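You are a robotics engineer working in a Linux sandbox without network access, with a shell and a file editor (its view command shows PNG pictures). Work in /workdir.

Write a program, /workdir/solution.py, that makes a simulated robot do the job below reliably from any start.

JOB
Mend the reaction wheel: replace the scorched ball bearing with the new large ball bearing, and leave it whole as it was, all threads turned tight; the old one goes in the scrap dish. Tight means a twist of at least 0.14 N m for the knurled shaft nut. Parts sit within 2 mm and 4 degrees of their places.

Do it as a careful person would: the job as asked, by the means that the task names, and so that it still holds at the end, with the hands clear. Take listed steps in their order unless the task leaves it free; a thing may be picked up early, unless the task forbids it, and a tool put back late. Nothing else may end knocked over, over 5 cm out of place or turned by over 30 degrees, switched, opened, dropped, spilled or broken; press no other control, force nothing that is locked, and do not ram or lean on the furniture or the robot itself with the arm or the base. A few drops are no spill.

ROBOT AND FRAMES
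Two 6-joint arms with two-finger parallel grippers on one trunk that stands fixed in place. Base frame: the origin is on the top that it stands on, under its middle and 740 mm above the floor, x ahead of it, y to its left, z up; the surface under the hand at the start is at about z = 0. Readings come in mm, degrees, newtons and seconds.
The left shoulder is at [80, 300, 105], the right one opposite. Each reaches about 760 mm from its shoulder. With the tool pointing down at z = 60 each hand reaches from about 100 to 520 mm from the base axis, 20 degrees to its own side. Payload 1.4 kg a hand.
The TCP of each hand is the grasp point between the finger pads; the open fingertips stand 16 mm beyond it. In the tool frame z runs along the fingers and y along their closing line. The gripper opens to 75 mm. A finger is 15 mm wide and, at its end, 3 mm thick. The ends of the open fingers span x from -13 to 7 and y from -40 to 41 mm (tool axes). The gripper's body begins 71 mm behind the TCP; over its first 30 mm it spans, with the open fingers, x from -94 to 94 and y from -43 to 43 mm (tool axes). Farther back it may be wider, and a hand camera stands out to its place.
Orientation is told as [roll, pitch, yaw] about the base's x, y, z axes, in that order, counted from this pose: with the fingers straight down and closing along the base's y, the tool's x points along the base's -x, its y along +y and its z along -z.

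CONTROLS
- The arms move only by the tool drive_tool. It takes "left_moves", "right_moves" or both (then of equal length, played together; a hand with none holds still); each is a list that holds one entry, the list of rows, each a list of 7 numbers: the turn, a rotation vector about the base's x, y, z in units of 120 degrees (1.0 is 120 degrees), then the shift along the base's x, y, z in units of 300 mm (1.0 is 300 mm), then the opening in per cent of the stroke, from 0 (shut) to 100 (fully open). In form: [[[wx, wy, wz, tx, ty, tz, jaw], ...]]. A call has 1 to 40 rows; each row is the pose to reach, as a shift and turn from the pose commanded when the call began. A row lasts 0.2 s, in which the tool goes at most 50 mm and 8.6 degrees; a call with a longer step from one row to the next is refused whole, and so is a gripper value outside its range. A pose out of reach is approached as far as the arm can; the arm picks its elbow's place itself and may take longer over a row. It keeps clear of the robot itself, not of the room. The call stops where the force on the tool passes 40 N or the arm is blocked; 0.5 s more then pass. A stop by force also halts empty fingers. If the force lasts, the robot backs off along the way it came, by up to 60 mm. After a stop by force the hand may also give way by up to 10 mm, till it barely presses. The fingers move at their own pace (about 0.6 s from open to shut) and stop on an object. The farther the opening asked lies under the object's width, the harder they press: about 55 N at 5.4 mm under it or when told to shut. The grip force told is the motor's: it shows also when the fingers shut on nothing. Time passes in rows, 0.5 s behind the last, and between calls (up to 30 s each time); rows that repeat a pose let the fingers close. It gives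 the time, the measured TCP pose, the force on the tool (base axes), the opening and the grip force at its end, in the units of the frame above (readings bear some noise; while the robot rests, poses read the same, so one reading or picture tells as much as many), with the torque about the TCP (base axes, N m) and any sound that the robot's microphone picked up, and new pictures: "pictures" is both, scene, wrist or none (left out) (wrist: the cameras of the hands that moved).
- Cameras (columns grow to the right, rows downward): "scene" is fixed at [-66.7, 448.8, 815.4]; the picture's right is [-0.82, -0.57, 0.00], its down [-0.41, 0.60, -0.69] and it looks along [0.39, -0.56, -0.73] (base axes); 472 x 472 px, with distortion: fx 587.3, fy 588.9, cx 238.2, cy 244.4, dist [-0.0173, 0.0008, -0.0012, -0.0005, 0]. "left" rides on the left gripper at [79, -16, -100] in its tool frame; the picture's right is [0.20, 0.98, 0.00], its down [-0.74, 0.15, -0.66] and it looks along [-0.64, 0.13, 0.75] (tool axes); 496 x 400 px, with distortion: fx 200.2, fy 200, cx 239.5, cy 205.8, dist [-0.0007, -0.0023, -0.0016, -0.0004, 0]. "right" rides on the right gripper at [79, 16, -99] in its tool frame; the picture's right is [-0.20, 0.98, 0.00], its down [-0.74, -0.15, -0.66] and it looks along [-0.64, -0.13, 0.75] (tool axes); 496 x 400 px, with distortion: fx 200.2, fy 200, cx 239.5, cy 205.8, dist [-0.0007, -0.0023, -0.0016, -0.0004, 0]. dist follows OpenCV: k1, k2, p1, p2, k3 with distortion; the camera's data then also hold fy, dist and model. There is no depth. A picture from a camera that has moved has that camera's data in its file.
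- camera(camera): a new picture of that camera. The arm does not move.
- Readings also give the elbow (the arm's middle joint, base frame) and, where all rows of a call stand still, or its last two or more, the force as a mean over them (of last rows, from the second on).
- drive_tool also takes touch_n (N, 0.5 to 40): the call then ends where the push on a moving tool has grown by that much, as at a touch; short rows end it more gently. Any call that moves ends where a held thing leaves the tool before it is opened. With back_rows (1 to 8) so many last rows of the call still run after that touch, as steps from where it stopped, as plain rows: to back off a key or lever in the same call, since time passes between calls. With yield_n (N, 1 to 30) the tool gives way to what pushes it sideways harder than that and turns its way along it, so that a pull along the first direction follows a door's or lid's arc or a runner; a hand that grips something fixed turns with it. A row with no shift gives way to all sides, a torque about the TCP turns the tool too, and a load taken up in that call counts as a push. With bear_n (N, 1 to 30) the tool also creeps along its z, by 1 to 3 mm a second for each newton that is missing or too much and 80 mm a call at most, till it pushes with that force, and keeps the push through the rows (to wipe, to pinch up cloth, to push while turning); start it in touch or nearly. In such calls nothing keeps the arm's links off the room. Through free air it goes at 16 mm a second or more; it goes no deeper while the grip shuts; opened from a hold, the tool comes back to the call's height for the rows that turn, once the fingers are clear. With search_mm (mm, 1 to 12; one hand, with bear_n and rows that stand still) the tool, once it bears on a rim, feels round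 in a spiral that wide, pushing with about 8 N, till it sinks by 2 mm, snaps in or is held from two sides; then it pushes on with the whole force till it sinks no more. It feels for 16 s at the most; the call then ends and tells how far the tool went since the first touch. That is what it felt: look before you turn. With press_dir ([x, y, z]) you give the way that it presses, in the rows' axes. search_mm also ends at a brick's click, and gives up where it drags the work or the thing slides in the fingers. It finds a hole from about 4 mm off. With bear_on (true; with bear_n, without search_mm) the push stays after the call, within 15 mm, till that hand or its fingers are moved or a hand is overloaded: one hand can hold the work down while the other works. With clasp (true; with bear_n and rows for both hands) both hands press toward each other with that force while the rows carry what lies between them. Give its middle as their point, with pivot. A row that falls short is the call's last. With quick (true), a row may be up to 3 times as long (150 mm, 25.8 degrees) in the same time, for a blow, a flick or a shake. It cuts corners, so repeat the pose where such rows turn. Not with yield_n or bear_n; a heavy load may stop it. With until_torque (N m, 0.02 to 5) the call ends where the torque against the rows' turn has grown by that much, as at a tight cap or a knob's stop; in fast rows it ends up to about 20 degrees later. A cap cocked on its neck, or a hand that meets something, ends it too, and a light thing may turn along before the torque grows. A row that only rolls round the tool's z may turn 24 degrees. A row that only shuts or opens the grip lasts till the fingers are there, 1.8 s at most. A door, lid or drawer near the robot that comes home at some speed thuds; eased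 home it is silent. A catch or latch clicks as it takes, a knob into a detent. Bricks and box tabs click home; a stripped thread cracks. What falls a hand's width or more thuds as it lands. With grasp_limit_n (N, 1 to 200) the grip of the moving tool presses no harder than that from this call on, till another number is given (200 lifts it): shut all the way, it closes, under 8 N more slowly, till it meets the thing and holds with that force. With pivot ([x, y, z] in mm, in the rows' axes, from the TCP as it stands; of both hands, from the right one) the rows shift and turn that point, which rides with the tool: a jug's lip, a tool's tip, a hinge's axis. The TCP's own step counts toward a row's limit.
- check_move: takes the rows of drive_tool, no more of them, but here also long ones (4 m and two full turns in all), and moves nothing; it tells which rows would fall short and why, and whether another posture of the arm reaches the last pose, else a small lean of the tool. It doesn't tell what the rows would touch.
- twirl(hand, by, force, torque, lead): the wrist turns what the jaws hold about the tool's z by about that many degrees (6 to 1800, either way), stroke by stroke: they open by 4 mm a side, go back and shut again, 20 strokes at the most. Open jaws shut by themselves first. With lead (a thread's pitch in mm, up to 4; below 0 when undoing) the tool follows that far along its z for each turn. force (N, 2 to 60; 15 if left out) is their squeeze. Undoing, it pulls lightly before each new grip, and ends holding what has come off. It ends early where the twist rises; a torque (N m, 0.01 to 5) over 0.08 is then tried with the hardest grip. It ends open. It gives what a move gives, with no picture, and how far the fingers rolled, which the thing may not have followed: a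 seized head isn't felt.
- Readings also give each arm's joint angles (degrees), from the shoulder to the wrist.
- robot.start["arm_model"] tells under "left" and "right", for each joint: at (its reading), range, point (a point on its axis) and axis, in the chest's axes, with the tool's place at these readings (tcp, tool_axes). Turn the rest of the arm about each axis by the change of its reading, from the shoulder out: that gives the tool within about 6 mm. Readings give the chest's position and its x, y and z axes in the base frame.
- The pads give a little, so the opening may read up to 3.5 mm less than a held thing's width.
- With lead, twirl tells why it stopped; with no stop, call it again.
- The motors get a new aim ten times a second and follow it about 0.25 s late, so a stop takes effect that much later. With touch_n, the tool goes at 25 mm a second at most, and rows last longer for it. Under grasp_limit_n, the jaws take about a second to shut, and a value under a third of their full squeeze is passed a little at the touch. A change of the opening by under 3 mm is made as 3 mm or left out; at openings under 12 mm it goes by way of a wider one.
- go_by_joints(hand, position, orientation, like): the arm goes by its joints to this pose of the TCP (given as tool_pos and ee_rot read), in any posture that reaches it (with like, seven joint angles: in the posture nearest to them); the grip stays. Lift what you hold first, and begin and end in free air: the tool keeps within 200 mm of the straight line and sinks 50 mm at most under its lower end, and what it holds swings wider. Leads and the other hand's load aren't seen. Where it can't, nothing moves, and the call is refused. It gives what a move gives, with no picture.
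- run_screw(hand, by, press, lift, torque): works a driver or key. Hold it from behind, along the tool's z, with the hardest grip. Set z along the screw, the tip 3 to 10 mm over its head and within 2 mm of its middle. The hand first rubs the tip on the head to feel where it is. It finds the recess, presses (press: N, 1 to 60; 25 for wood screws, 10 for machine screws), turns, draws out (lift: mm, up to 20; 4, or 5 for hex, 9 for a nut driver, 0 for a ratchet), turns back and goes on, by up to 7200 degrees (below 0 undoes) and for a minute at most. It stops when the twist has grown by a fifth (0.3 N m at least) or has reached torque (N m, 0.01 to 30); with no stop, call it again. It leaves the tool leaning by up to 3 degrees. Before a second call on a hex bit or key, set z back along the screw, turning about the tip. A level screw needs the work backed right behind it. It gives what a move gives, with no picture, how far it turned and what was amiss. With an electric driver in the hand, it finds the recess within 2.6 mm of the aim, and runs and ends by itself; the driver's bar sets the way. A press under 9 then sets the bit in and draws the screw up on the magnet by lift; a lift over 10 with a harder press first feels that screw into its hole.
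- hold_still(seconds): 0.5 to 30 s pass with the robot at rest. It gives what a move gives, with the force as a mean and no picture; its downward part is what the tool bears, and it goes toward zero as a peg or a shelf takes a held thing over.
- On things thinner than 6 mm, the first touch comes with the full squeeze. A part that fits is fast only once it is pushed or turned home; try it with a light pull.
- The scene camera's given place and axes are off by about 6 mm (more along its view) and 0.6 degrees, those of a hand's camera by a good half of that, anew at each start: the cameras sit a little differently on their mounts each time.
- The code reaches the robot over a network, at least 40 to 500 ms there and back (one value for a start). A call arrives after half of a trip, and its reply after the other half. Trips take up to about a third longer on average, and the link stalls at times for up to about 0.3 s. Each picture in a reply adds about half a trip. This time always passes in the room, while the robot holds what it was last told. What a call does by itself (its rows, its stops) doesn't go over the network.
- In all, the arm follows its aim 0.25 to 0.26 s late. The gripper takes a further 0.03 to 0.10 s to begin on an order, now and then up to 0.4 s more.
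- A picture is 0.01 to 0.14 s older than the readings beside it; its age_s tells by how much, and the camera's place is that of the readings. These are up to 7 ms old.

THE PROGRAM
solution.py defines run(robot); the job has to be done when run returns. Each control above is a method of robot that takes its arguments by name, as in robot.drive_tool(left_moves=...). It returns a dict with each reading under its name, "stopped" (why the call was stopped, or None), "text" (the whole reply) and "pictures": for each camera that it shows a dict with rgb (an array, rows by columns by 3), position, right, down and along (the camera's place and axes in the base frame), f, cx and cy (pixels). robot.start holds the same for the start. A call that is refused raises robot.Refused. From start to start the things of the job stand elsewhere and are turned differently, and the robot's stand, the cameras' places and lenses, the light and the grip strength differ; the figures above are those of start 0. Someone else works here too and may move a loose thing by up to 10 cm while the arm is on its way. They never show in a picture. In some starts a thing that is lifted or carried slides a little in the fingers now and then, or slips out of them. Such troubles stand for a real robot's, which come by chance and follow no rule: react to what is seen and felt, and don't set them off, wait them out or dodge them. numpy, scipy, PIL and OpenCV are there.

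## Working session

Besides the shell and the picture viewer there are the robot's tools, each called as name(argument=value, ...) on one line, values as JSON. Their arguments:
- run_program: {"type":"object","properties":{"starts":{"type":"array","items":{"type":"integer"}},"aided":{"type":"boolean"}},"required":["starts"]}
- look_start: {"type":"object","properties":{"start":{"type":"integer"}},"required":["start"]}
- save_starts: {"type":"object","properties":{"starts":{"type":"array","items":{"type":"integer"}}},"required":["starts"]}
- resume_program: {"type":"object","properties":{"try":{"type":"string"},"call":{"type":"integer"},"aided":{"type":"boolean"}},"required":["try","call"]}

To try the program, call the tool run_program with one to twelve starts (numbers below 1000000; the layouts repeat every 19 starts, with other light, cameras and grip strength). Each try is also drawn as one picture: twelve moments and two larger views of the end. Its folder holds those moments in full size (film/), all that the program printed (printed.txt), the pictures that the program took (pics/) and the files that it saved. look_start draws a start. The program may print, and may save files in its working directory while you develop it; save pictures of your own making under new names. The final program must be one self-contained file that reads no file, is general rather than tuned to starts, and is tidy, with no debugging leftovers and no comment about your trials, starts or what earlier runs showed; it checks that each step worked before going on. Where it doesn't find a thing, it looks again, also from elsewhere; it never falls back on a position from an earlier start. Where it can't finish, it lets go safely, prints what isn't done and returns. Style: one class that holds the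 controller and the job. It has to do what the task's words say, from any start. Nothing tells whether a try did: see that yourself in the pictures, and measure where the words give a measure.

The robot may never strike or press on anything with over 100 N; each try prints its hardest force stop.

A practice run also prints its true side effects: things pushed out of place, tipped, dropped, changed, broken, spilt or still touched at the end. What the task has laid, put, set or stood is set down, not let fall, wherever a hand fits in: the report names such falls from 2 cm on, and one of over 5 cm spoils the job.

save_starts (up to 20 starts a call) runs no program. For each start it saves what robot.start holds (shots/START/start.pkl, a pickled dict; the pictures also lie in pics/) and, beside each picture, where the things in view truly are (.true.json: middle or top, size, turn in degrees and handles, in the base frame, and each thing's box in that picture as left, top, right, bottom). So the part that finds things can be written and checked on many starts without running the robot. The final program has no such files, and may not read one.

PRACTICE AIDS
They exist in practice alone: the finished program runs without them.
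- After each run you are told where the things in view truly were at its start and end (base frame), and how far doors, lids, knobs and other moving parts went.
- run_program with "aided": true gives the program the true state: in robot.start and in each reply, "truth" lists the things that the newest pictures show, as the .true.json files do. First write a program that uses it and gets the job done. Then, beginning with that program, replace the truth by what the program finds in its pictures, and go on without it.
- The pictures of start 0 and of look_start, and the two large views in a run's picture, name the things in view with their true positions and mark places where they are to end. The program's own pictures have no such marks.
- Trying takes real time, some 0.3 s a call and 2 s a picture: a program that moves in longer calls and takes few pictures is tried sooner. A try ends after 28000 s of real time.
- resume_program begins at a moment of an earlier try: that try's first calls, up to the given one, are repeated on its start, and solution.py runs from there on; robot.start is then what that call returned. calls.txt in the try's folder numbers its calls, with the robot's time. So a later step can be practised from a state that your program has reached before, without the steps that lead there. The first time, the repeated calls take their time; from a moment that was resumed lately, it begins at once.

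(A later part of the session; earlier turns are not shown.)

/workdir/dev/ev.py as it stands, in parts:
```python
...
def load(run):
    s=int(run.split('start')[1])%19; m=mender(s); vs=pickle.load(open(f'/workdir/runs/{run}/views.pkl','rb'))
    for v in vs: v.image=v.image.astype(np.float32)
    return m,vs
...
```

run_program(starts=[300,301,302,303,304,305,306,307,308,309,310,311])

```text
start 300: the program ran to its end; ended at 491 s after 203 calls; force stops 0; side effects: none; picture: runs/045_start300/film.png
truly, at the start (base frame, mm): large ball bearing middle [326.0, -56.0, 5.0], turned -127.0 degrees; wheel cover middle [270.0, 80.0, 61.0], turned -90.0 degrees; scrap dish inside top [173.0, -166.0, 4.0], turned 121.0 degrees; leaflet middle [562.0, 165.0, 133.0], turned -87.0 degrees; scrap dish middle [173.0, -166.0, 11.0], turned 121.0 degrees
truly, at the end (base frame, mm): wheel cover middle [270.0, 80.0, 61.0], turned -91.0 degrees; scorched ball bearing middle [174.0, -165.0, 9.0], turned -121.0 degrees; scrap dish inside top [173.0, -166.0, 4.0], turned 121.0 degrees; scrap dish middle [173.0, -166.0, 11.0], turned 121.0 degrees; metal wrist band middle [197.0, -720.0, 30.0], turned -90.0 degrees; wrist band tester test button middle [347.0, -835.0, 83.0], slid to -0.0 (shut 0.0, open 5.0); metal wrist band middle [197.0, -862.0, 30.0], turned -60.0 degrees
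truly, parts that move: wrist band tester test button slides from 0 (shut) to 5 (open) mm: -0 at the start, -0 to -0 on the way, -0 at the end
The wheel is mended.

start 301: the program ran to its end; ended at 447 s after 209 calls; force stops 0; side effects: none; picture: runs/045_start301/film.png
truly, at the start (base frame, mm): large ball bearing middle [128.0, 80.0, 5.0], turned 132.0 degrees; wheel cover middle [270.0, 80.0, 61.0], turned -90.0 degrees; scrap dish inside top [291.0, -94.0, 4.0], turned 104.0 degrees; scrap dish middle [291.0, -94.0, 11.0], turned 104.0 degrees; leaflet middle [519.0, -31.0, 133.0], turned -99.0 degrees
truly, at the end (base frame, mm): wheel cover middle [270.0, 80.0, 61.0], turned -88.0 degrees; scorched ball bearing middle [291.0, -92.0, 9.0], turned -104.0 degrees; scrap dish inside top [291.0, -94.0, 4.0], turned 104.0 degrees; scrap dish middle [291.0, -94.0, 11.0], turned 104.0 degrees; leaflet middle [519.0, -31.0, 133.0], turned -99.0 degrees; metal wrist band middle [197.0, -720.0, 30.0], turned -90.0 degrees; wrist band tester test button middle [347.0, -835.0, 83.0], slid to -0.0 (shut 0.0, open 5.0); metal wrist band middle [197.0, -862.0, 30.0], turned -60.0 degrees
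truly, parts that move: wrist band tester test button slides from 0 (shut) to 5 (open) mm: -0 at the start, -0 to -0 on the way, -0 at the end
The wheel is mended.

start 302: the program ran to its end; ended at 516 s after 249 calls; force stops 0; side effects: none; picture: runs/045_start302/film.png
truly, at the start (base frame, mm): large ball bearing middle [129.0, 48.0, 5.0], turned 164.0 degrees; wheel cover middle [270.0, 80.0, 61.0], turned -90.0 degrees; scrap dish inside top [298.0, -102.0, 4.0], turned 81.0 degrees; scrap dish middle [298.0, -102.0, 11.0], turned 81.0 degrees; leaflet middle [550.0, 29.0, 133.0], turned -103.0 degrees
truly, at the end (base frame, mm): wheel cover middle [270.0, 80.0, 61.0], turned -90.0 degrees; scorched ball bearing middle [297.0, -103.0, 9.0], turned -104.0 degrees; scrap dish inside top [298.0, -102.0, 4.0], turned 81.0 degrees; scrap dish middle [298.0, -102.0, 11.0], turned 81.0 degrees; leaflet middle [550.0, 29.0, 133.0], turned -103.0 degrees; metal wrist band middle [197.0, -720.0, 30.0], turned -90.0 degrees; wrist band tester test button middle [347.0, -835.0, 83.0], slid to -0.0 (shut 0.0, open 5.0); metal wrist band middle [197.0, -862.0, 30.0], turned -60.0 degrees
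truly, parts that move: wrist band tester test button slides from 0 (shut) to 5 (open) mm: -0 at the start, -0 to -0 on the way, -0 at the end
Trying again, as the nut slipped out of the fingers.
The wheel is mended.

start 303: the program ran to its end; ended at 545 s after 246 calls; force stops 0; side effects: none; picture: runs/045_start303/film.png
truly, at the start (base frame, mm): large ball bearing middle [126.0, 196.0, 5.0], turned -130.0 degrees; wheel cover middle [270.0, 180.0, 61.0], turned -90.0 degrees; scrap dish inside top [276.0, -7.0, 4.0], turned 2.0 degrees; leaflet middle [512.0, 130.0, 133.0], turned -78.0 degrees; scrap dish middle [276.0, -7.0, 11.0], turned 2.0 degrees
truly, at the end (base frame, mm): wheel cover middle [270.0, 180.0, 61.0], turned -97.0 degrees; scorched ball bearing middle [275.0, -9.0, 9.0], turned -115.0 degrees; scrap dish inside top [276.0, -7.0, 4.0], turned 2.0 degrees; scrap dish middle [276.0, -7.0, 11.0], turned 2.0 degrees; metal wrist band middle [197.0, -620.0, 30.0], turned -90.0 degrees; leaflet middle [512.0, 130.0, 133.0], turned -78.0 degrees; wrist band tester test button middle [347.0, -735.0, 83.0], slid to -0.0 (shut 0.0, open 5.0); metal wrist band middle [197.0, -762.0, 30.0], turned -60.0 degrees
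truly, parts that move: wrist band tester test button slides from 0 (shut) to 5 (open) mm: -0 at the start, -0 to -0 on the way, -0 at the end
The wheel is mended.

start 304: the program ran to its end; ended at 439 s after 218 calls; force stops 0; side effects: none; picture: runs/045_start304/film.png
truly, at the start (base frame, mm): large ball bearing middle [182.0, -40.0, 5.0], turned 69.0 degrees; wheel cover middle [270.0, 80.0, 61.0], turned -90.0 degrees; scrap dish inside top [320.0, -210.0, 4.0], turned -90.0 degrees; scrap dish middle [320.0, -210.0, 11.0], turned -90.0 degrees; leaflet middle [584.0, -38.0, 133.0], turned -91.0 degrees
truly, at the end (base frame, mm): wheel cover middle [270.0, 80.0, 61.0], turned -91.0 degrees; scorched ball bearing middle [327.0, -212.0, 9.0], turned -106.0 degrees; scrap dish middle [320.0, -210.0, 11.0], turned -90.0 degrees; metal wrist band middle [197.0, -720.0, 30.0], turned -90.0 degrees; leaflet middle [584.0, -38.0, 133.0], turned -91.0 degrees; wrist band tester test button middle [347.0, -835.0, 83.0], slid to -0.0 (shut 0.0, open 5.0); metal wrist band middle [197.0, -862.0, 30.0], turned -60.0 degrees
truly, parts that move: wrist band tester test button slides from 0 (shut) to 5 (open) mm: -0 at the start, -0 to -0 on the way, -0 at the end
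The wheel is mended.

start 305: the program ran to its end; ended at 516 s after 258 calls; force stops 0; side effects: none; picture: runs/045_start305/film.png
truly, at the start (base frame, mm): large ball bearing middle [108.0, -43.0, 5.0], turned 98.0 degrees; wheel cover middle [170.0, 80.0, 61.0], turned -90.0 degrees; scrap dish inside top [220.0, -210.0, 4.0], turned -90.0 degrees; scrap dish middle [220.0, -210.0, 11.0], turned -90.0 degrees; leaflet middle [474.0, -15.0, 133.0], turned -78.0 degrees
truly, at the end (base frame, mm): wheel cover middle [170.0, 80.0, 61.0], turned -91.0 degrees; scorched ball bearing middle [221.0, -214.0, 9.0], turned -99.0 degrees; scrap dish inside top [220.0, -210.0, 4.0], turned -90.0 degrees; scrap dish middle [220.0, -210.0, 11.0], turned -90.0 degrees; leaflet middle [474.0, -15.0, 133.0], turned -78.0 degrees; metal wrist band middle [97.0, -720.0, 30.0], turned -90.0 degrees; wrist band tester test button middle [247.0, -835.0, 83.0], slid to -0.0 (shut 0.0, open 5.0)
truly, parts that move: wrist band tester test button slides from 0 (shut) to 5 (open) mm: -0 at the start, -0 to -0 on the way, -0 at the end
Trying again, as the flywheel slipped out of the fingers.
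Trying again, as the new bearing slipped out of the fingers.
The wheel is mended.

start 306: the program ran to its end; ended at 450 s after 206 calls; force stops 0; side effects: none; picture: runs/045_start306/film.png
truly, at the start (base frame, mm): large ball bearing middle [137.0, -141.0, 5.0], turned -111.0 degrees; wheel cover middle [220.0, 30.0, 61.0], turned -90.0 degrees; scrap dish inside top [270.0, -260.0, 4.0], turned -90.0 degrees; scrap dish middle [270.0, -260.0, 11.0], turned -90.0 degrees; leaflet middle [510.0, -56.0, 133.0], turned -74.0 degrees
truly, at the end (base frame, mm): wheel cover middle [220.0, 30.0, 61.0], turned -91.0 degrees; scorched ball bearing middle [271.0, -262.0, 9.0], turned -111.0 degrees; scrap dish inside top [270.0, -260.0, 4.0], turned -90.0 degrees; scrap dish middle [270.0, -260.0, 11.0], turned -90.0 degrees; leaflet middle [510.0, -56.0, 133.0], turned -74.0 degrees; metal wrist band middle [147.0, -770.0, 30.0], turned -90.0 degrees
truly, parts that move: wrist band tester test button slides from 0 (shut) to 5 (open) mm: -0 at the start, -0 to -0 on the way, -0 at the end
The wheel is mended.

start 307: the program ran to its end; ended at 453 s after 205 calls; force stops 0; side effects: none; picture: runs/045_start307/film.png
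truly, at the start (base frame, mm): large ball bearing middle [280.0, -59.0, 5.0], turned 163.0 degrees; wheel cover middle [270.0, 80.0, 61.0], turned -90.0 degrees; scrap dish inside top [320.0, -210.0, 4.0], turned -90.0 degrees; scrap dish middle [320.0, -210.0, 11.0], turned -90.0 degrees; leaflet middle [489.0, -29.0, 133.0], turned -88.0 degrees
truly, at the end (base frame, mm): wheel cover middle [270.0, 80.0, 61.0], turned -96.0 degrees; scorched ball bearing middle [314.0, -209.0, 9.0], turned -108.0 degrees; scrap dish inside top [320.0, -210.0, 4.0], turned -90.0 degrees; scrap dish middle [320.0, -210.0, 11.0], turned -90.0 degrees; leaflet middle [489.0, -29.0, 133.0], turned -88.0 degrees; metal wrist band middle [197.0, -720.0, 30.0], turned -90.0 degrees; wrist band tester test button middle [347.0, -835.0, 83.0], slid to -0.0 (shut 0.0, open 5.0); metal wrist band middle [197.0, -862.0, 30.0], turned -60.0 degrees
truly, parts that move: wrist band tester test button slides from 0 (shut) to 5 (open) mm: -0 at the start, -0 to -0 on the way, -0 at the end
The wheel is mended.

start 308: the program ran to its end; ended at 474 s after 211 calls; force stops 0; side effects: none; picture: runs/045_start308/film.png
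truly, at the start (base frame, mm): wheel cover middle [270.0, 180.0, 61.0], turned -90.0 degrees; leaflet middle [539.0, 178.0, 133.0], turned -94.0 degrees; scrap dish middle [320.0, -110.0, 11.0], turned -90.0 degrees
truly, at the end (base frame, mm): wheel cover middle [270.0, 180.0, 61.0], turned -89.0 degrees; scorched ball bearing middle [324.0, -113.0, 9.0], turned -117.0 degrees; scrap dish inside top [320.0, -110.0, 4.0], turned -90.0 degrees; scrap dish middle [320.0, -110.0, 11.0], turned -90.0 degrees; metal wrist band middle [197.0, -620.0, 30.0], turned -90.0 degrees; wrist band tester test button middle [347.0, -735.0, 83.0], slid to -0.0 (shut 0.0, open 5.0); metal wrist band middle [197.0, -762.0, 30.0], turned -60.0 degrees; leaflet middle [539.0, 178.0, 133.0], turned -94.0 degrees
truly, parts that move: wrist band tester test button slides from 0 (shut) to 5 (open) mm: -0 at the start, -0 to -0 on the way, -0 at the end
The wheel is mended.

start 309: the program ran to its end; ended at 473 s after 210 calls; force stops 0; side effects: none; picture: runs/045_start309/film.png
truly, at the start (base frame, mm): large ball bearing middle [99.0, -89.0, 5.0], turned 141.0 degrees; wheel cover middle [270.0, 80.0, 61.0], turned -90.0 degrees; scrap dish inside top [320.0, -210.0, 4.0], turned -90.0 degrees; scrap dish middle [320.0, -210.0, 11.0], turned -90.0 degrees; leaflet middle [539.0, 74.0, 133.0], turned -80.0 degrees
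truly, at the end (base frame, mm): wheel cover middle [270.0, 80.0, 61.0], turned -90.0 degrees; scorched ball bearing middle [321.0, -213.0, 9.0], turned -107.0 degrees; scrap dish inside top [320.0, -210.0, 4.0], turned -90.0 degrees; scrap dish middle [320.0, -210.0, 11.0], turned -90.0 degrees; metal wrist band middle [197.0, -720.0, 30.0], turned -90.0 degrees; leaflet middle [539.0, 74.0, 133.0], turned -80.0 degrees; wrist band tester test button middle [347.0, -835.0, 83.0], slid to -0.0 (shut 0.0, open 5.0); metal wrist band middle [197.0, -862.0, 30.0], turned -60.0 degrees
truly, parts that move: wrist band tester test button slides from 0 (shut) to 5 (open) mm: -0 at the start, -0 to -0 on the way, -0 at the end
The wheel is mended.

start 310: the program ran to its end; ended at 455 s after 223 calls; force stops 0; side effects: none; picture: runs/045_start310/film.png
truly, at the start (base frame, mm): large ball bearing middle [121.0, -24.0, 5.0], turned 176.0 degrees; wheel cover middle [270.0, 80.0, 61.0], turned -90.0 degrees; scrap dish inside top [320.0, -210.0, 4.0], turned -90.0 degrees; scrap dish middle [320.0, -210.0, 11.0], turned -90.0 degrees; leaflet middle [506.0, -50.0, 133.0], turned -92.0 degrees
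truly, at the end (base frame, mm): wheel cover middle [270.0, 80.0, 61.0], turned -90.0 degrees; scorched ball bearing middle [319.0, -206.0, 9.0], turned -109.0 degrees; scrap dish inside top [320.0, -210.0, 4.0], turned -90.0 degrees; scrap dish middle [320.0, -210.0, 11.0], turned -90.0 degrees; leaflet middle [506.0, -50.0, 133.0], turned -92.0 degrees; metal wrist band middle [197.0, -720.0, 30.0], turned -90.0 degrees; wrist band tester test button middle [347.0, -835.0, 83.0], slid to -0.0 (shut 0.0, open 5.0); metal wrist band middle [197.0, -862.0, 30.0], turned -60.0 degrees
truly, parts that move: wrist band tester test button slides from 0 (shut) to 5 (open) mm: -0 at the start, -0 to -0 on the way, -0 at the end
Trying again, as the flywheel slipped out of the fingers.
The wheel is mended.

start 311: the program ran to its end; ended at 464 s after 221 calls; force stops 0; side effects: none; picture: runs/045_start311/film.png
truly, at the start (base frame, mm): large ball bearing middle [165.0, -135.0, 5.0], turned 97.0 degrees; wheel cover middle [220.0, 80.0, 61.0], turned -90.0 degrees; scrap dish inside top [270.0, -210.0, 4.0], turned -90.0 degrees; scrap dish middle [270.0, -210.0, 11.0], turned -90.0 degrees; leaflet middle [470.0, -38.0, 133.0], turned -79.0 degrees
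truly, at the end (base frame, mm): wheel cover middle [220.0, 80.0, 61.0], turned -88.0 degrees; scorched ball bearing middle [275.0, -216.0, 9.0], turned -99.0 degrees; scrap dish inside top [270.0, -210.0, 4.0], turned -90.0 degrees; scrap dish middle [270.0, -210.0, 11.0], turned -90.0 degrees; leaflet middle [470.0, -38.0, 133.0], turned -79.0 degrees; metal wrist band middle [147.0, -720.0, 30.0], turned -90.0 degrees; metal wrist band middle [147.0, -862.0, 30.0], turned -60.0 degrees
truly, parts that move: wrist band tester test button slides from 0 (shut) to 5 (open) mm: -0 at the start, -0 to -0 on the way, -0 at the end
The wheel is mended.
```

View /workdir/runs/045_start305/film.png

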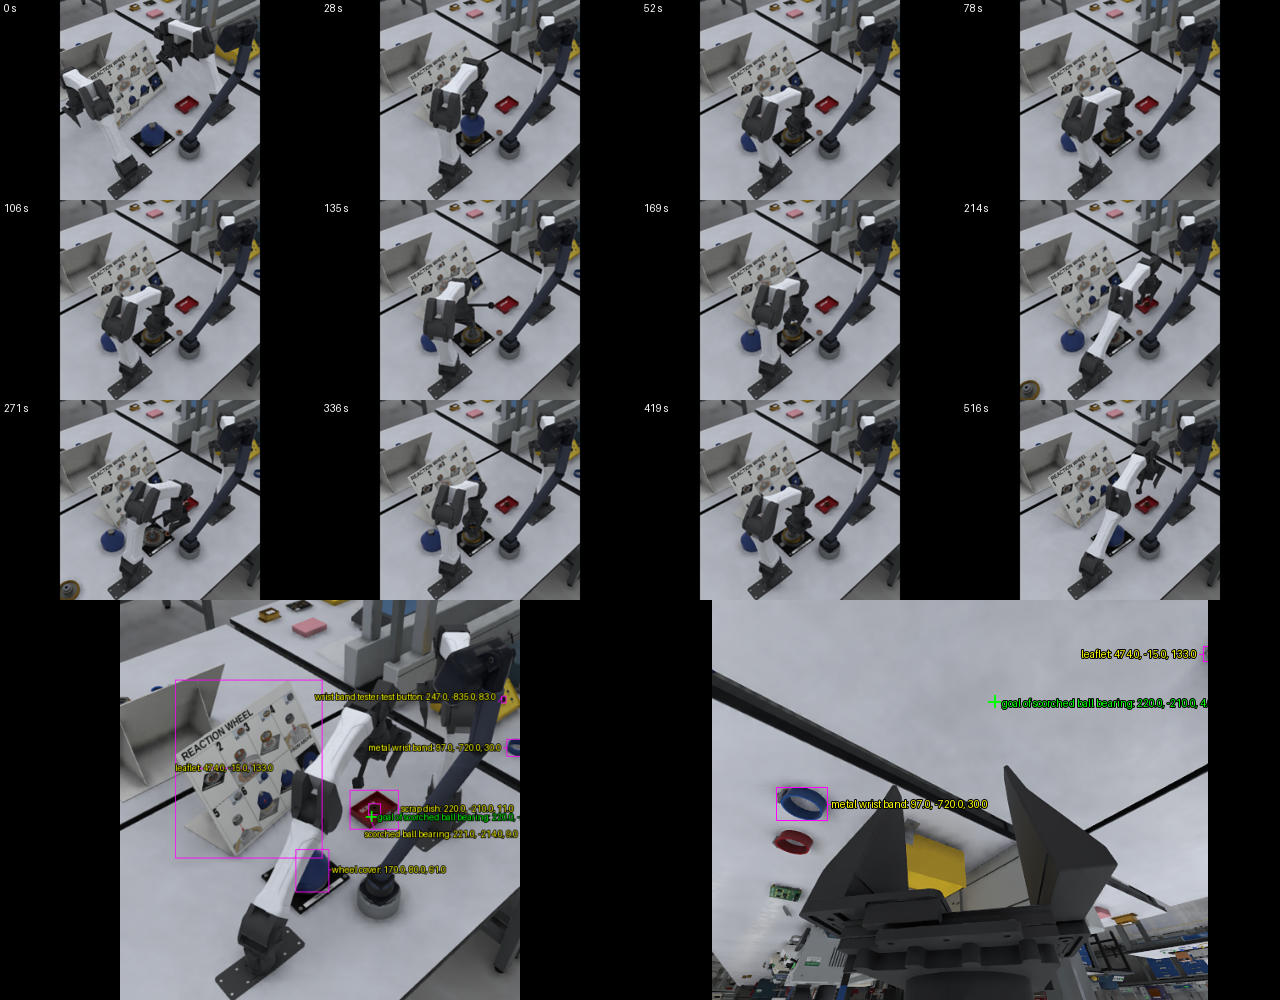

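```bash
cd /workdir; ls runs/045_start303/pics | tail -30 | tr '\n' ' '; tail -32 runs/045_start303/calls.txt | cut -c1-160
```

```text
257_left.json 257_left.png 259_left.json 259_left.png 261_left.json 261_left.png 263_left.json 263_left.png 264_left.json 264_left.png 266_left.json 266_left.png 268_left.json 268_left.png 269_left.json 269_left.png 270_left.json 270_left.png 271_left.json 271_left.png 272_left.json 272_left.png 273_left.json 273_left.png 283_left.json 283_left.png 284_left.json 284_left.png 287_left.json 287_left.png 215 484.9 s check_move
216 488.7 s drive_tool
217 489.3 s check_move
218 496.1 s drive_tool
219 496.4 s check_move
220 500.2 s drive_tool
221 500.5 s check_move
222 504.3 s drive_tool
223 505.7 s check_move
224 509.4 s drive_tool
225 511.3 s drive_tool
226 512.4 s drive_tool
227 513.6 s drive_tool
228 514.7 s drive_tool
229 518.9 s drive_tool
230 521.8 s drive_tool
231 522.9 s drive_tool
232 523.9 s drive_tool
233 525.0 s drive_tool
234 526.5 s drive_tool
235 527.4 s drive_tool
236 528.7 s drive_tool
237 529.8 s drive_tool
238 530.9 s drive_tool
239 532.0 s drive_tool
240 533.1 s drive_tool
241 535.8 s drive_tool
242 536.9 s drive_tool
243 538.1 s drive_tool
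244 541.2 s drive_tool
245 542.5 s drive_tool
246 544.8 s drive_tool
```

run_program(starts=[312,313,314,315,316,317,318,319,320,321,322,323])

```text
start 312: the program ran to its end; ended at 506 s after 226 calls; force stops 0; side effects: none; picture: runs/046_start312/film.png
truly, at the start (base frame, mm): large ball bearing middle [361.0, -66.0, 5.0], turned 98.0 degrees; wheel cover middle [270.0, 80.0, 61.0], turned -90.0 degrees; scrap dish inside top [320.0, -210.0, 4.0], turned -90.0 degrees; scrap dish middle [320.0, -210.0, 11.0], turned -90.0 degrees; leaflet middle [539.0, 156.0, 133.0], turned -91.0 degrees
truly, at the end (base frame, mm): wheel cover middle [270.0, 80.0, 61.0], turned -89.0 degrees; scorched ball bearing middle [319.0, -212.0, 9.0], turned -109.0 degrees; scrap dish inside top [321.0, -211.0, 4.0], turned -90.0 degrees; scrap dish middle [321.0, -211.0, 11.0], turned -90.0 degrees; metal wrist band middle [197.0, -720.0, 30.0], turned -90.0 degrees; wrist band tester test button middle [347.0, -835.0, 83.0], slid to -0.0 (shut 0.0, open 5.0); leaflet middle [539.0, 156.0, 133.0], turned -91.0 degrees; metal wrist band middle [197.0, -862.0, 30.0], turned -60.0 degrees
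truly, parts that move: wrist band tester test button slides from 0 (shut) to 5 (open) mm: -0 at the start, -0 to -0 on the way, -0 at the end
The wheel is mended.

start 313: the program ran to its end; ended at 491 s after 216 calls; force stops 0; side effects: none; picture: runs/046_start313/film.png
truly, at the start (base frame, mm): large ball bearing middle [212.0, -89.0, 5.0], turned -63.0 degrees; wheel cover middle [170.0, 80.0, 61.0], turned -90.0 degrees; scrap dish inside top [220.0, -210.0, 4.0], turned -90.0 degrees; scrap dish middle [220.0, -210.0, 11.0], turned -90.0 degrees; leaflet middle [395.0, -40.0, 133.0], turned -84.0 degrees
truly, at the end (base frame, mm): wheel cover middle [170.0, 80.0, 61.0], turned -90.0 degrees; scorched ball bearing middle [218.0, -207.0, 9.0], turned -100.0 degrees; scrap dish inside top [220.0, -210.0, 4.0], turned -90.0 degrees; scrap dish middle [220.0, -210.0, 11.0], turned -90.0 degrees; leaflet middle [395.0, -40.0, 133.0], turned -84.0 degrees; metal wrist band middle [97.0, -720.0, 30.0], turned -90.0 degrees; metal wrist band middle [97.0, -862.0, 30.0], turned -60.0 degrees
truly, parts that move: wrist band tester test button slides from 0 (shut) to 5 (open) mm: -0 at the start, -0 to -0 on the way, -0 at the end
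The wheel is mended.

start 314: the program ran to its end; ended at 480 s after 228 calls; force stops 0; side effects: none; picture: runs/046_start314/film.png
truly, at the start (base frame, mm): large ball bearing middle [194.0, -114.0, 5.0], turned 148.0 degrees; wheel cover middle [270.0, 30.0, 61.0], turned -90.0 degrees; scrap dish middle [292.0, -178.0, 11.0], turned -87.0 degrees; leaflet middle [556.0, 86.0, 133.0], turned -85.0 degrees
truly, at the end (base frame, mm): wheel cover middle [270.0, 30.0, 61.0], turned -105.0 degrees; scorched ball bearing middle [297.0, -182.0, 9.0], turned -101.0 degrees; scrap dish inside top [291.0, -179.0, 4.0], turned -87.0 degrees; scrap dish middle [291.0, -179.0, 11.0], turned -87.0 degrees; metal wrist band middle [197.0, -770.0, 30.0], turned -90.0 degrees; leaflet middle [556.0, 86.0, 133.0], turned -85.0 degrees
Trying again, as the old bearing slipped out of the fingers.
The wheel is mended.

start 315: the program ran to its end; ended at 531 s after 212 calls; force stops 0; side effects: none; picture: runs/046_start315/film.png
truly, at the start (base frame, mm): large ball bearing middle [73.0, 106.0, 5.0], turned 106.0 degrees; wheel cover middle [270.0, 180.0, 61.0], turned -90.0 degrees; scrap dish inside top [247.0, -61.0, 4.0], turned -8.0 degrees; leaflet middle [555.0, 79.0, 133.0], turned -95.0 degrees; scrap dish middle [247.0, -61.0, 11.0], turned -8.0 degrees
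truly, at the end (base frame, mm): wheel cover middle [270.0, 180.0, 61.0], turned -90.0 degrees; scorched ball bearing middle [249.0, -64.0, 9.0], turned -122.0 degrees; scrap dish inside top [247.0, -61.0, 4.0], turned -8.0 degrees; scrap dish middle [247.0, -61.0, 11.0], turned -8.0 degrees; metal wrist band middle [197.0, -620.0, 30.0], turned -90.0 degrees; wrist band tester test button middle [347.0, -735.0, 83.0], slid to -0.0 (shut 0.0, open 5.0); metal wrist band middle [197.0, -762.0, 30.0], turned -60.0 degrees; leaflet middle [555.0, 79.0, 133.0], turned -95.0 degrees
truly, parts that move: wrist band tester test button slides from 0 (shut) to 5 (open) mm: -0 at the start, -0 to -0 on the way, -0 at the end
Trying again, as the nut slipped out of the fingers.
The wheel is mended.

start 316: the program ran to its end; ended at 434 s after 207 calls; force stops 0; side effects: none; picture: runs/046_start316/film.png
truly, at the start (base frame, mm): large ball bearing middle [78.0, -52.0, 5.0], turned -161.0 degrees; wheel cover middle [220.0, 130.0, 61.0], turned -90.0 degrees; scrap dish inside top [270.0, -160.0, 4.0], turned -90.0 degrees; scrap dish middle [270.0, -160.0, 11.0], turned -90.0 degrees; leaflet middle [489.0, 147.0, 133.0], turned -82.0 degrees
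truly, at the end (base frame, mm): wheel cover middle [220.0, 130.0, 61.0], turned -91.0 degrees; scorched ball bearing middle [271.0, -159.0, 9.0], turned -108.0 degrees; scrap dish inside top [269.0, -160.0, 4.0], turned -90.0 degrees; scrap dish middle [269.0, -160.0, 11.0], turned -90.0 degrees; metal wrist band middle [147.0, -670.0, 30.0], turned -90.0 degrees; wrist band tester test button middle [297.0, -785.0, 83.0], slid to -0.0 (shut 0.0, open 5.0); leaflet middle [489.0, 147.0, 133.0], turned -82.0 degrees; metal wrist band middle [147.0, -812.0, 30.0], turned -60.0 degrees
truly, parts that move: wrist band tester test button slides from 0 (shut) to 5 (open) mm: -0 at the start, -0 to -0 on the way, -0 at the end
The wheel is mended.

start 317: the program ran to its end; ended at 484 s after 206 calls; force stops 0; side effects: none; picture: runs/046_start317/film.png
truly, at the start (base frame, mm): large ball bearing middle [89.0, -87.0, 5.0], turned -97.0 degrees; wheel cover middle [270.0, 80.0, 61.0], turned -90.0 degrees; scrap dish inside top [320.0, -210.0, 4.0], turned -90.0 degrees; scrap dish middle [320.0, -210.0, 11.0], turned -90.0 degrees; leaflet middle [476.0, 170.0, 133.0], turned -92.0 degrees
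truly, at the end (base frame, mm): wheel cover middle [270.0, 80.0, 61.0], turned -90.0 degrees; scorched ball bearing middle [321.0, -212.0, 9.0], turned -107.0 degrees; scrap dish inside top [320.0, -210.0, 4.0], turned -90.0 degrees; scrap dish middle [320.0, -210.0, 11.0], turned -90.0 degrees; metal wrist band middle [197.0, -720.0, 30.0], turned -90.0 degrees; wrist band tester test button middle [347.0, -835.0, 83.0], slid to -0.0 (shut 0.0, open 5.0); leaflet middle [476.0, 170.0, 133.0], turned -92.0 degrees; metal wrist band middle [197.0, -862.0, 30.0], turned -60.0 degrees
truly, parts that move: wrist band tester test button slides from 0 (shut) to 5 (open) mm: -0 at the start, -0 to -0 on the way, -0 at the end
The wheel is mended.

start 318: the program ran to its end; ended at 518 s after 236 calls; force stops 0; side effects: none; picture: runs/046_start318/film.png
truly, at the start (base frame, mm): large ball bearing middle [86.0, 70.0, 5.0], turned 171.0 degrees; wheel cover middle [220.0, 130.0, 61.0], turned -90.0 degrees; scrap dish inside top [257.0, -41.0, 4.0], turned -104.0 degrees; leaflet middle [438.0, 131.0, 133.0], turned -93.0 degrees; scrap dish middle [257.0, -41.0, 11.0], turned -104.0 degrees
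truly, at the end (base frame, mm): wheel cover middle [220.0, 130.0, 61.0], turned -91.0 degrees; scorched ball bearing middle [258.0, -42.0, 9.0], turned -104.0 degrees; scrap dish inside top [257.0, -41.0, 4.0], turned -104.0 degrees; scrap dish middle [257.0, -41.0, 11.0], turned -104.0 degrees; leaflet middle [438.0, 131.0, 133.0], turned -93.0 degrees; metal wrist band middle [147.0, -670.0, 30.0], turned -90.0 degrees; metal wrist band middle [147.0, -812.0, 30.0], turned -60.0 degrees
truly, parts that move: wrist band tester test button slides from 0 (shut) to 5 (open) mm: -0 at the start, -0 to -0 on the way, -0 at the end
The wheel is mended.

start 319: the program ran to its end; ended at 520 s after 229 calls; force stops 0; side effects: none; picture: runs/046_start319/film.png
truly, at the start (base frame, mm): large ball bearing middle [326.0, -56.0, 5.0], turned -127.0 degrees; wheel cover middle [270.0, 80.0, 61.0], turned -90.0 degrees; scrap dish inside top [173.0, -166.0, 4.0], turned 121.0 degrees; leaflet middle [562.0, 165.0, 133.0], turned -87.0 degrees; scrap dish middle [173.0, -166.0, 11.0], turned 121.0 degrees
truly, at the end (base frame, mm): wheel cover middle [270.0, 80.0, 61.0], turned -92.0 degrees; scorched ball bearing middle [173.0, -165.0, 9.0], turned -121.0 degrees; scrap dish inside top [174.0, -166.0, 4.0], turned 121.0 degrees; scrap dish middle [174.0, -166.0, 11.0], turned 121.0 degrees; metal wrist band middle [197.0, -720.0, 30.0], turned -90.0 degrees; wrist band tester test button middle [347.0, -835.0, 83.0], slid to -0.0 (shut 0.0, open 5.0); metal wrist band middle [197.0, -862.0, 30.0], turned -60.0 degrees
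truly, parts that move: wrist band tester test button slides from 0 (shut) to 5 (open) mm: -0 at the start, -0 to -0 on the way, -0 at the end
Trying again, as the cover slipped out of the fingers.
The wheel is mended.

start 320: the program ran to its end; ended at 611 s after 218 calls; force stops 0; side effects: none; picture: runs/046_start320/film.png
truly, at the start (base frame, mm): large ball bearing middle [128.0, 80.0, 5.0], turned 132.0 degrees; wheel cover middle [270.0, 80.0, 61.0], turned -90.0 degrees; scrap dish inside top [291.0, -94.0, 4.0], turned 104.0 degrees; scrap dish middle [291.0, -94.0, 11.0], turned 104.0 degrees; leaflet middle [519.0, -31.0, 133.0], turned -99.0 degrees
truly, at the end (base frame, mm): large ball bearing middle [128.0, 80.0, 5.0], turned 132.0 degrees; flywheel middle [270.0, 80.0, 41.0], turned -90.0 degrees; small ball bearing middle [270.0, 80.0, 59.0], turned -90.0 degrees; knurled shaft nut middle [219.0, 20.0, 15.0], turned 82.0 degrees; wheel cover middle [304.0, 250.0, 43.0], turned -55.0 degrees; scrap dish inside top [291.0, -94.0, 4.0], turned 104.0 degrees; scrap dish middle [291.0, -94.0, 11.0], turned 104.0 degrees; metal wrist band middle [197.0, -720.0, 30.0], turned -90.0 degrees; leaflet middle [519.0, -31.0, 133.0], turned -99.0 degrees; wrist band tester test button middle [347.0, -835.0, 83.0], slid to -0.0 (shut 0.0, open 5.0); metal wrist band middle [197.0, -862.0, 30.0], turned -60.0 degrees
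truly, parts that move: wrist band tester test button slides from 0 (shut) to 5 (open) mm: -0 at the start, -0 to -0 on the way, -0 at the end
Trying again, as the nut slipped out of the fingers.
Trying again, as the nut could not be gripped.
Trying again, as the nut could not be gripped.
Trying again, as the nut was not found from near by.
Trying again, as the nut could not be gripped.
Trying again, as the nut was not found from near by.
Stopped, as the nut was not found from near by. Not done: take the nut off, take the flywheel off, scrap the old bearing, fit the new bearing, fit the flywheel, fit the small bearing, tighten the nut, fit the cover, see that the old bearing is still in the dish.

start 321: the program ran to its end; ended at 455 s after 212 calls; force stops 0; side effects: none; picture: runs/046_start321/film.png
truly, at the start (base frame, mm): large ball bearing middle [129.0, 48.0, 5.0], turned 164.0 degrees; wheel cover middle [270.0, 80.0, 61.0], turned -90.0 degrees; scrap dish inside top [298.0, -102.0, 4.0], turned 81.0 degrees; scrap dish middle [298.0, -102.0, 11.0], turned 81.0 degrees; leaflet middle [550.0, 29.0, 133.0], turned -103.0 degrees
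truly, at the end (base frame, mm): wheel cover middle [270.0, 80.0, 61.0], turned -90.0 degrees; scorched ball bearing middle [298.0, -100.0, 9.0], turned -104.0 degrees; scrap dish inside top [298.0, -102.0, 4.0], turned 82.0 degrees; scrap dish middle [298.0, -102.0, 11.0], turned 82.0 degrees; leaflet middle [550.0, 29.0, 133.0], turned -103.0 degrees; metal wrist band middle [197.0, -720.0, 30.0], turned -90.0 degrees; wrist band tester test button middle [347.0, -835.0, 83.0], slid to -0.0 (shut 0.0, open 5.0); metal wrist band middle [197.0, -862.0, 30.0], turned -60.0 degrees
truly, parts that move: wrist band tester test button slides from 0 (shut) to 5 (open) mm: -0 at the start, -0 to -0 on the way, -0 at the end
The wheel is mended.

start 322: the program ran to its end; ended at 540 s after 227 calls; force stops 0; side effects: none; picture: runs/046_start322/film.png
truly, at the start (base frame, mm): large ball bearing middle [126.0, 196.0, 5.0], turned -130.0 degrees; wheel cover middle [270.0, 180.0, 61.0], turned -90.0 degrees; scrap dish inside top [276.0, -7.0, 4.0], turned 2.0 degrees; leaflet middle [512.0, 130.0, 133.0], turned -78.0 degrees; scrap dish middle [276.0, -7.0, 11.0], turned 2.0 degrees
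truly, at the end (base frame, mm): wheel cover middle [270.0, 180.0, 61.0], turned -103.0 degrees; scorched ball bearing middle [276.0, -7.0, 9.0], turned -117.0 degrees; scrap dish inside top [276.0, -7.0, 4.0], turned 2.0 degrees; scrap dish middle [276.0, -7.0, 11.0], turned 2.0 degrees; metal wrist band middle [197.0, -620.0, 30.0], turned -90.0 degrees; leaflet middle [512.0, 130.0, 133.0], turned -78.0 degrees; wrist band tester test button middle [347.0, -735.0, 83.0], slid to -0.0 (shut 0.0, open 5.0); metal wrist band middle [197.0, -762.0, 30.0], turned -60.0 degrees
truly, parts that move: wrist band tester test button slides from 0 (shut) to 5 (open) mm: -0 at the start, -0 to -0 on the way, -0 at the end
The wheel is mended.

start 323: the program ran to its end; ended at 423 s after 217 calls; force stops 0; side effects: none; picture: runs/046_start323/film.png
truly, at the start (base frame, mm): large ball bearing middle [182.0, -40.0, 5.0], turned 69.0 degrees; wheel cover middle [270.0, 80.0, 61.0], turned -90.0 degrees; scrap dish inside top [320.0, -210.0, 4.0], turned -90.0 degrees; scrap dish middle [320.0, -210.0, 11.0], turned -90.0 degrees; leaflet middle [584.0, -38.0, 133.0], turned -91.0 degrees
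truly, at the end (base frame, mm): wheel cover middle [270.0, 80.0, 61.0], turned -89.0 degrees; scorched ball bearing middle [322.0, -207.0, 9.0], turned -109.0 degrees; scrap dish inside top [320.0, -210.0, 4.0], turned -90.0 degrees; scrap dish middle [320.0, -210.0, 11.0], turned -90.0 degrees; metal wrist band middle [197.0, -720.0, 30.0], turned -90.0 degrees; leaflet middle [584.0, -38.0, 133.0], turned -91.0 degrees; wrist band tester test button middle [347.0, -835.0, 83.0], slid to -0.0 (shut 0.0, open 5.0); metal wrist band middle [197.0, -862.0, 30.0], turned -60.0 degrees
truly, parts that move: wrist band tester test button slides from 0 (shut) to 5 (open) mm: -0 at the start, -0 to -0 on the way, -0 at the end
The wheel is mended.
```

```bash
cd /workdir; cat dev/mock.py | head -30; ls runs/046_start320/pics/*left.png | wc -l; awk '{printf "%s:%s ", $1, substr($4,1,1)}' runs/046_start320/calls.txt; echo; python3 - <<'E'
import json,glob,numpy as np,cv2,sys
fs=sorted(glob.glob('/workdir/runs/046_start320/pics/*_left.json'))
print(json.load(open(fs[5])))
out=[]
for f in fs:
    j=json.load(open(f)); out.append(f[-13:-10]+':'+','.join('%d'%x for x in j['position']))
print(' '.join(out[28:]))
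E
```

```text
"""kinematic test of planning with moved things: python3 mock.py RUN..."""
import sys,re,glob,json; sys.path.insert(0,'/workdir/dev')
from off import *
class Mock(WheelMender):
    def __init__(s,d): s.__dict__.update(copy.deepcopy(d)); s.worst=(99,''); s.bias*=0; s.truth={}; s.skip=None
    def call(s,c,**k): return {'text':''}
    def is_free(s,g):
        if s.joints_for(g) is None: return False
        P=carry(g,s.hand_points(45)); return np.linalg.norm(P[:,:2],axis=1).min()>45 and np.linalg.norm(P[:,:2]-s.column,axis=1).min()>55
    def go(s,*goals,jaw=None,**k):
        if jaw is not None: s.jaw=jaw
        if not s.held: s.width=s.jaw
        keep=s.places; s.places={**keep,**s.truth}
        if s.held: s.places.pop(s.held.name,None)
        ob=s.obstacles(s.skip); s.places=keep
        pts=s.hand_points(s.width)
        for g in goals:
            e=s.solve(g,s.q,slack=SLACK); e=e[0] if e[1] else s.joints_for(g,SLACK)
            if e is None: raise RuntimeError('go: out of reach')
            for sh in np.linspace(0,1,14)[1:]:
                T=s.true_chain(s.between(s.q,e,sh))[0]; c=s.clearances(T,pts,ob); i=c.argmin()
                if c[i]<s.worst[0]: s.worst=(round(c[i]),(ob[i]-[*s.jig[:2,3],0,0]).round().tolist(),(T[:3,3]-s.jig[:3,3]).round().tolist(),bool(s.held))
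            s.q=e
        return True
    def set_jaw(s,w,**k): s.jaw=w; s.width=max(w,PARTS[s.skip].width-1)
    def look(s): return None
    def gauge(s,*a): pass
    def note(s,v,n): s.places[n]=s.truth[n]; return True
    def fit_part(s,v,n,*a): return types.SimpleNamespace(good=True,pose=s.truth[n])
rng=np.random.default_rng(int(sys.argv[1]))
114
1:d 2:d 3:d 4:d 5:d 6:d 7:d 8:d 9:d 10:d 11:d 12:d 13:c 14:d 15:d 16:d 17:d 18:d 19:d 20:d 21:d 22:d 23:d 24:d 25:d 26:d 27:d 28:d 29:d 30:d 31:d 32:d 33:d 34:d 35:d 36:d 37:d 38:d 39:d 40:d 41:d 42:d 43:d 44:d 45:d 46:d 47:d 48:d 49:d 50:d 51:d 52:d 53:d 54:d 55:d 56:d 57:d 58:c 59:d 60:h 61:d 62:d 63:d 64:c 65:d 66:c 67:d 68:c 69:d 70:c 71:d 72:c 73:d 74:c 75:d 76:c 77:d 78:c 79:d 80:c 81:d 82:d 83:d 84:d 85:d 86:d 87:d 88:d 89:d 90:d 91:c 92:d 93:c 94:d 95:c 96:d 97:c 98:d 99:d 100:d 101:d 102:d 103:d 104:d 105:d 106:d 107:c 108:d 109:c 110:d 111:c 112:d 113:c 114:d 115:c 116:d 117:c 118:d 119:c 120:d 121:c 122:d 123:c 124:d 125:c 126:d 127:c 128:d 129:c 130:d 131:c 132:d 133:c 134:d 135:c 136:d 137:c 138:d 139:d 140:d 141:d 142:d 143:d 144:d 145:d 146:d 147:d 148:d 149:d 150:c 151:d 152:c 153:d 154:c 155:d 156:c 157:d 158:c 159:d 160:c 161:d 162:c 163:d 164:c 165:d 166:c 167:d 168:c 169:d 170:c 171:d 172:c 173:d 174:c 175:d 176:c 177:d 178:c 179:d 180:c 181:d 182:d 183:d 184:d 185:c 186:d 187:c 188:d 189:c 190:d 191:c 192:d 193:c 194:d 195:c 196:d 197:c 198:d 199:c 200:d 201:c 202:d 203:c 204:d 205:c 206:d 207:c 208:d 209:c 210:d 211:c 212:d 213:c 214:d 215:c 216:d 217:d 218:d 
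{'position': [60.8, 192.4, 279.7], 'right': [0.9313, 0.3619, -0.041], 'down': [0.2499, -0.5528, 0.795], 'along': [0.265, -0.7505, -0.6053], 'f': 200.2, 'cx': 239.5, 'cy': 205.8, 'fy': 200.0, 'dist': [-0.0007, -0.0023, -0.0016, -0.0004, 0], 'model': 'radial', 'age_s': 0.032}
083:195,140,243 085:224,66,142 088:116,89,119 090:68,-23,148 093:116,47,238 095:88,131,253 097:261,127,134 100:140,112,137 102:92,-2,140 105:205,38,187 107:204,38,158 108:203,37,159 109:202,38,163 110:204,38,165 111:203,38,166 114:191,62,261 115:191,141,249 118:259,131,116 120:138,117,140 122:91,1,142 125:204,37,189 126:205,37,159 128:203,38,160 129:203,38,165 130:203,38,166 133:190,62,261 134:191,141,248 137:259,131,116 139:137,117,138 141:90,3,144 144:212,42,187 146:263,135,118 149:142,118,140 151:99,4,144 153:213,42,185 156:262,137,118 158:143,117,142 160:99,4,143 163:213,41,188 165:262,135,119 167:143,118,141 170:99,2,141 172:215,42,187 174:200,65,260 176:189,139,248 177:204,130,220 178:337,137,192 179:335,134,191 180:337,134,190 183:337,133,233 184:193,138,244 187:263,134,117 189:143,118,140 191:100,3,142 193:212,41,188 196:262,137,119 198:143,118,140 200:99,1,142 202:213,43,187 205:262,135,120 207:142,115,139 209:100,3,143 211:213,39,186 214:262,137,120 216:142,117,140 218:100,2,142 220:214,41,186 223:200,61,258 224:191,138,246 226:263,136,116 228:142,117,140 230:100,1,142 233:212,42,187 235:262,135,119 237:143,118,141 239:100,3,141 241:214,41,188 244:264,136,118 246:140,117,140 248:100,0,143 250:211,42,186 252:263,136,119 255:142,116,139 257:100,1,142 259:213,43,187 261:193,74,279
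```

```bash
cd /workdir; ls; ls dev; ls runs | tail -5; cmp solution.py dev/final_045.py && echo same; cat runs/046_start320/printed.txt | head -80
```

```text
dev
pics
runs
shots
solution.py
start0
__pycache__
bak1
bak2
bak3
bak4
bak5
bak6
bak7
build.py
dbg.py
ed.py
env.py
ev.py
ex_chk.py
ex_flip.py
ex_move.py
ex_nut.py
ex_tpl.py
final_020.py
final_029.py
final_045.py
job.py
mk.py
mock.py
mont.py
off.py
old
p0_head.py
p1_arm.py
p2_eye.py
p3_hand.py
p4_job.py
p5_back.py
p9_main.py
plot.py
x_help.py
x_probe.py
046_start319
046_start320
046_start321
046_start322
046_start323
same
Trying again, as the nut slipped out of the fingers.
Trying again, as the nut could not be gripped.
Trying again, as the nut could not be gripped.
Trying again, as the nut was not found from near by.
Trying again, as the nut could not be gripped.
Trying again, as the nut was not found from near by.
Stopped, as the nut was not found from near by. Not done: take the nut off, take the flywheel off, scrap the old bearing, fit the new bearing, fit the flywheel, fit the small bearing, tighten the nut, fit the cover, see that the old bearing is still in the dish.
```

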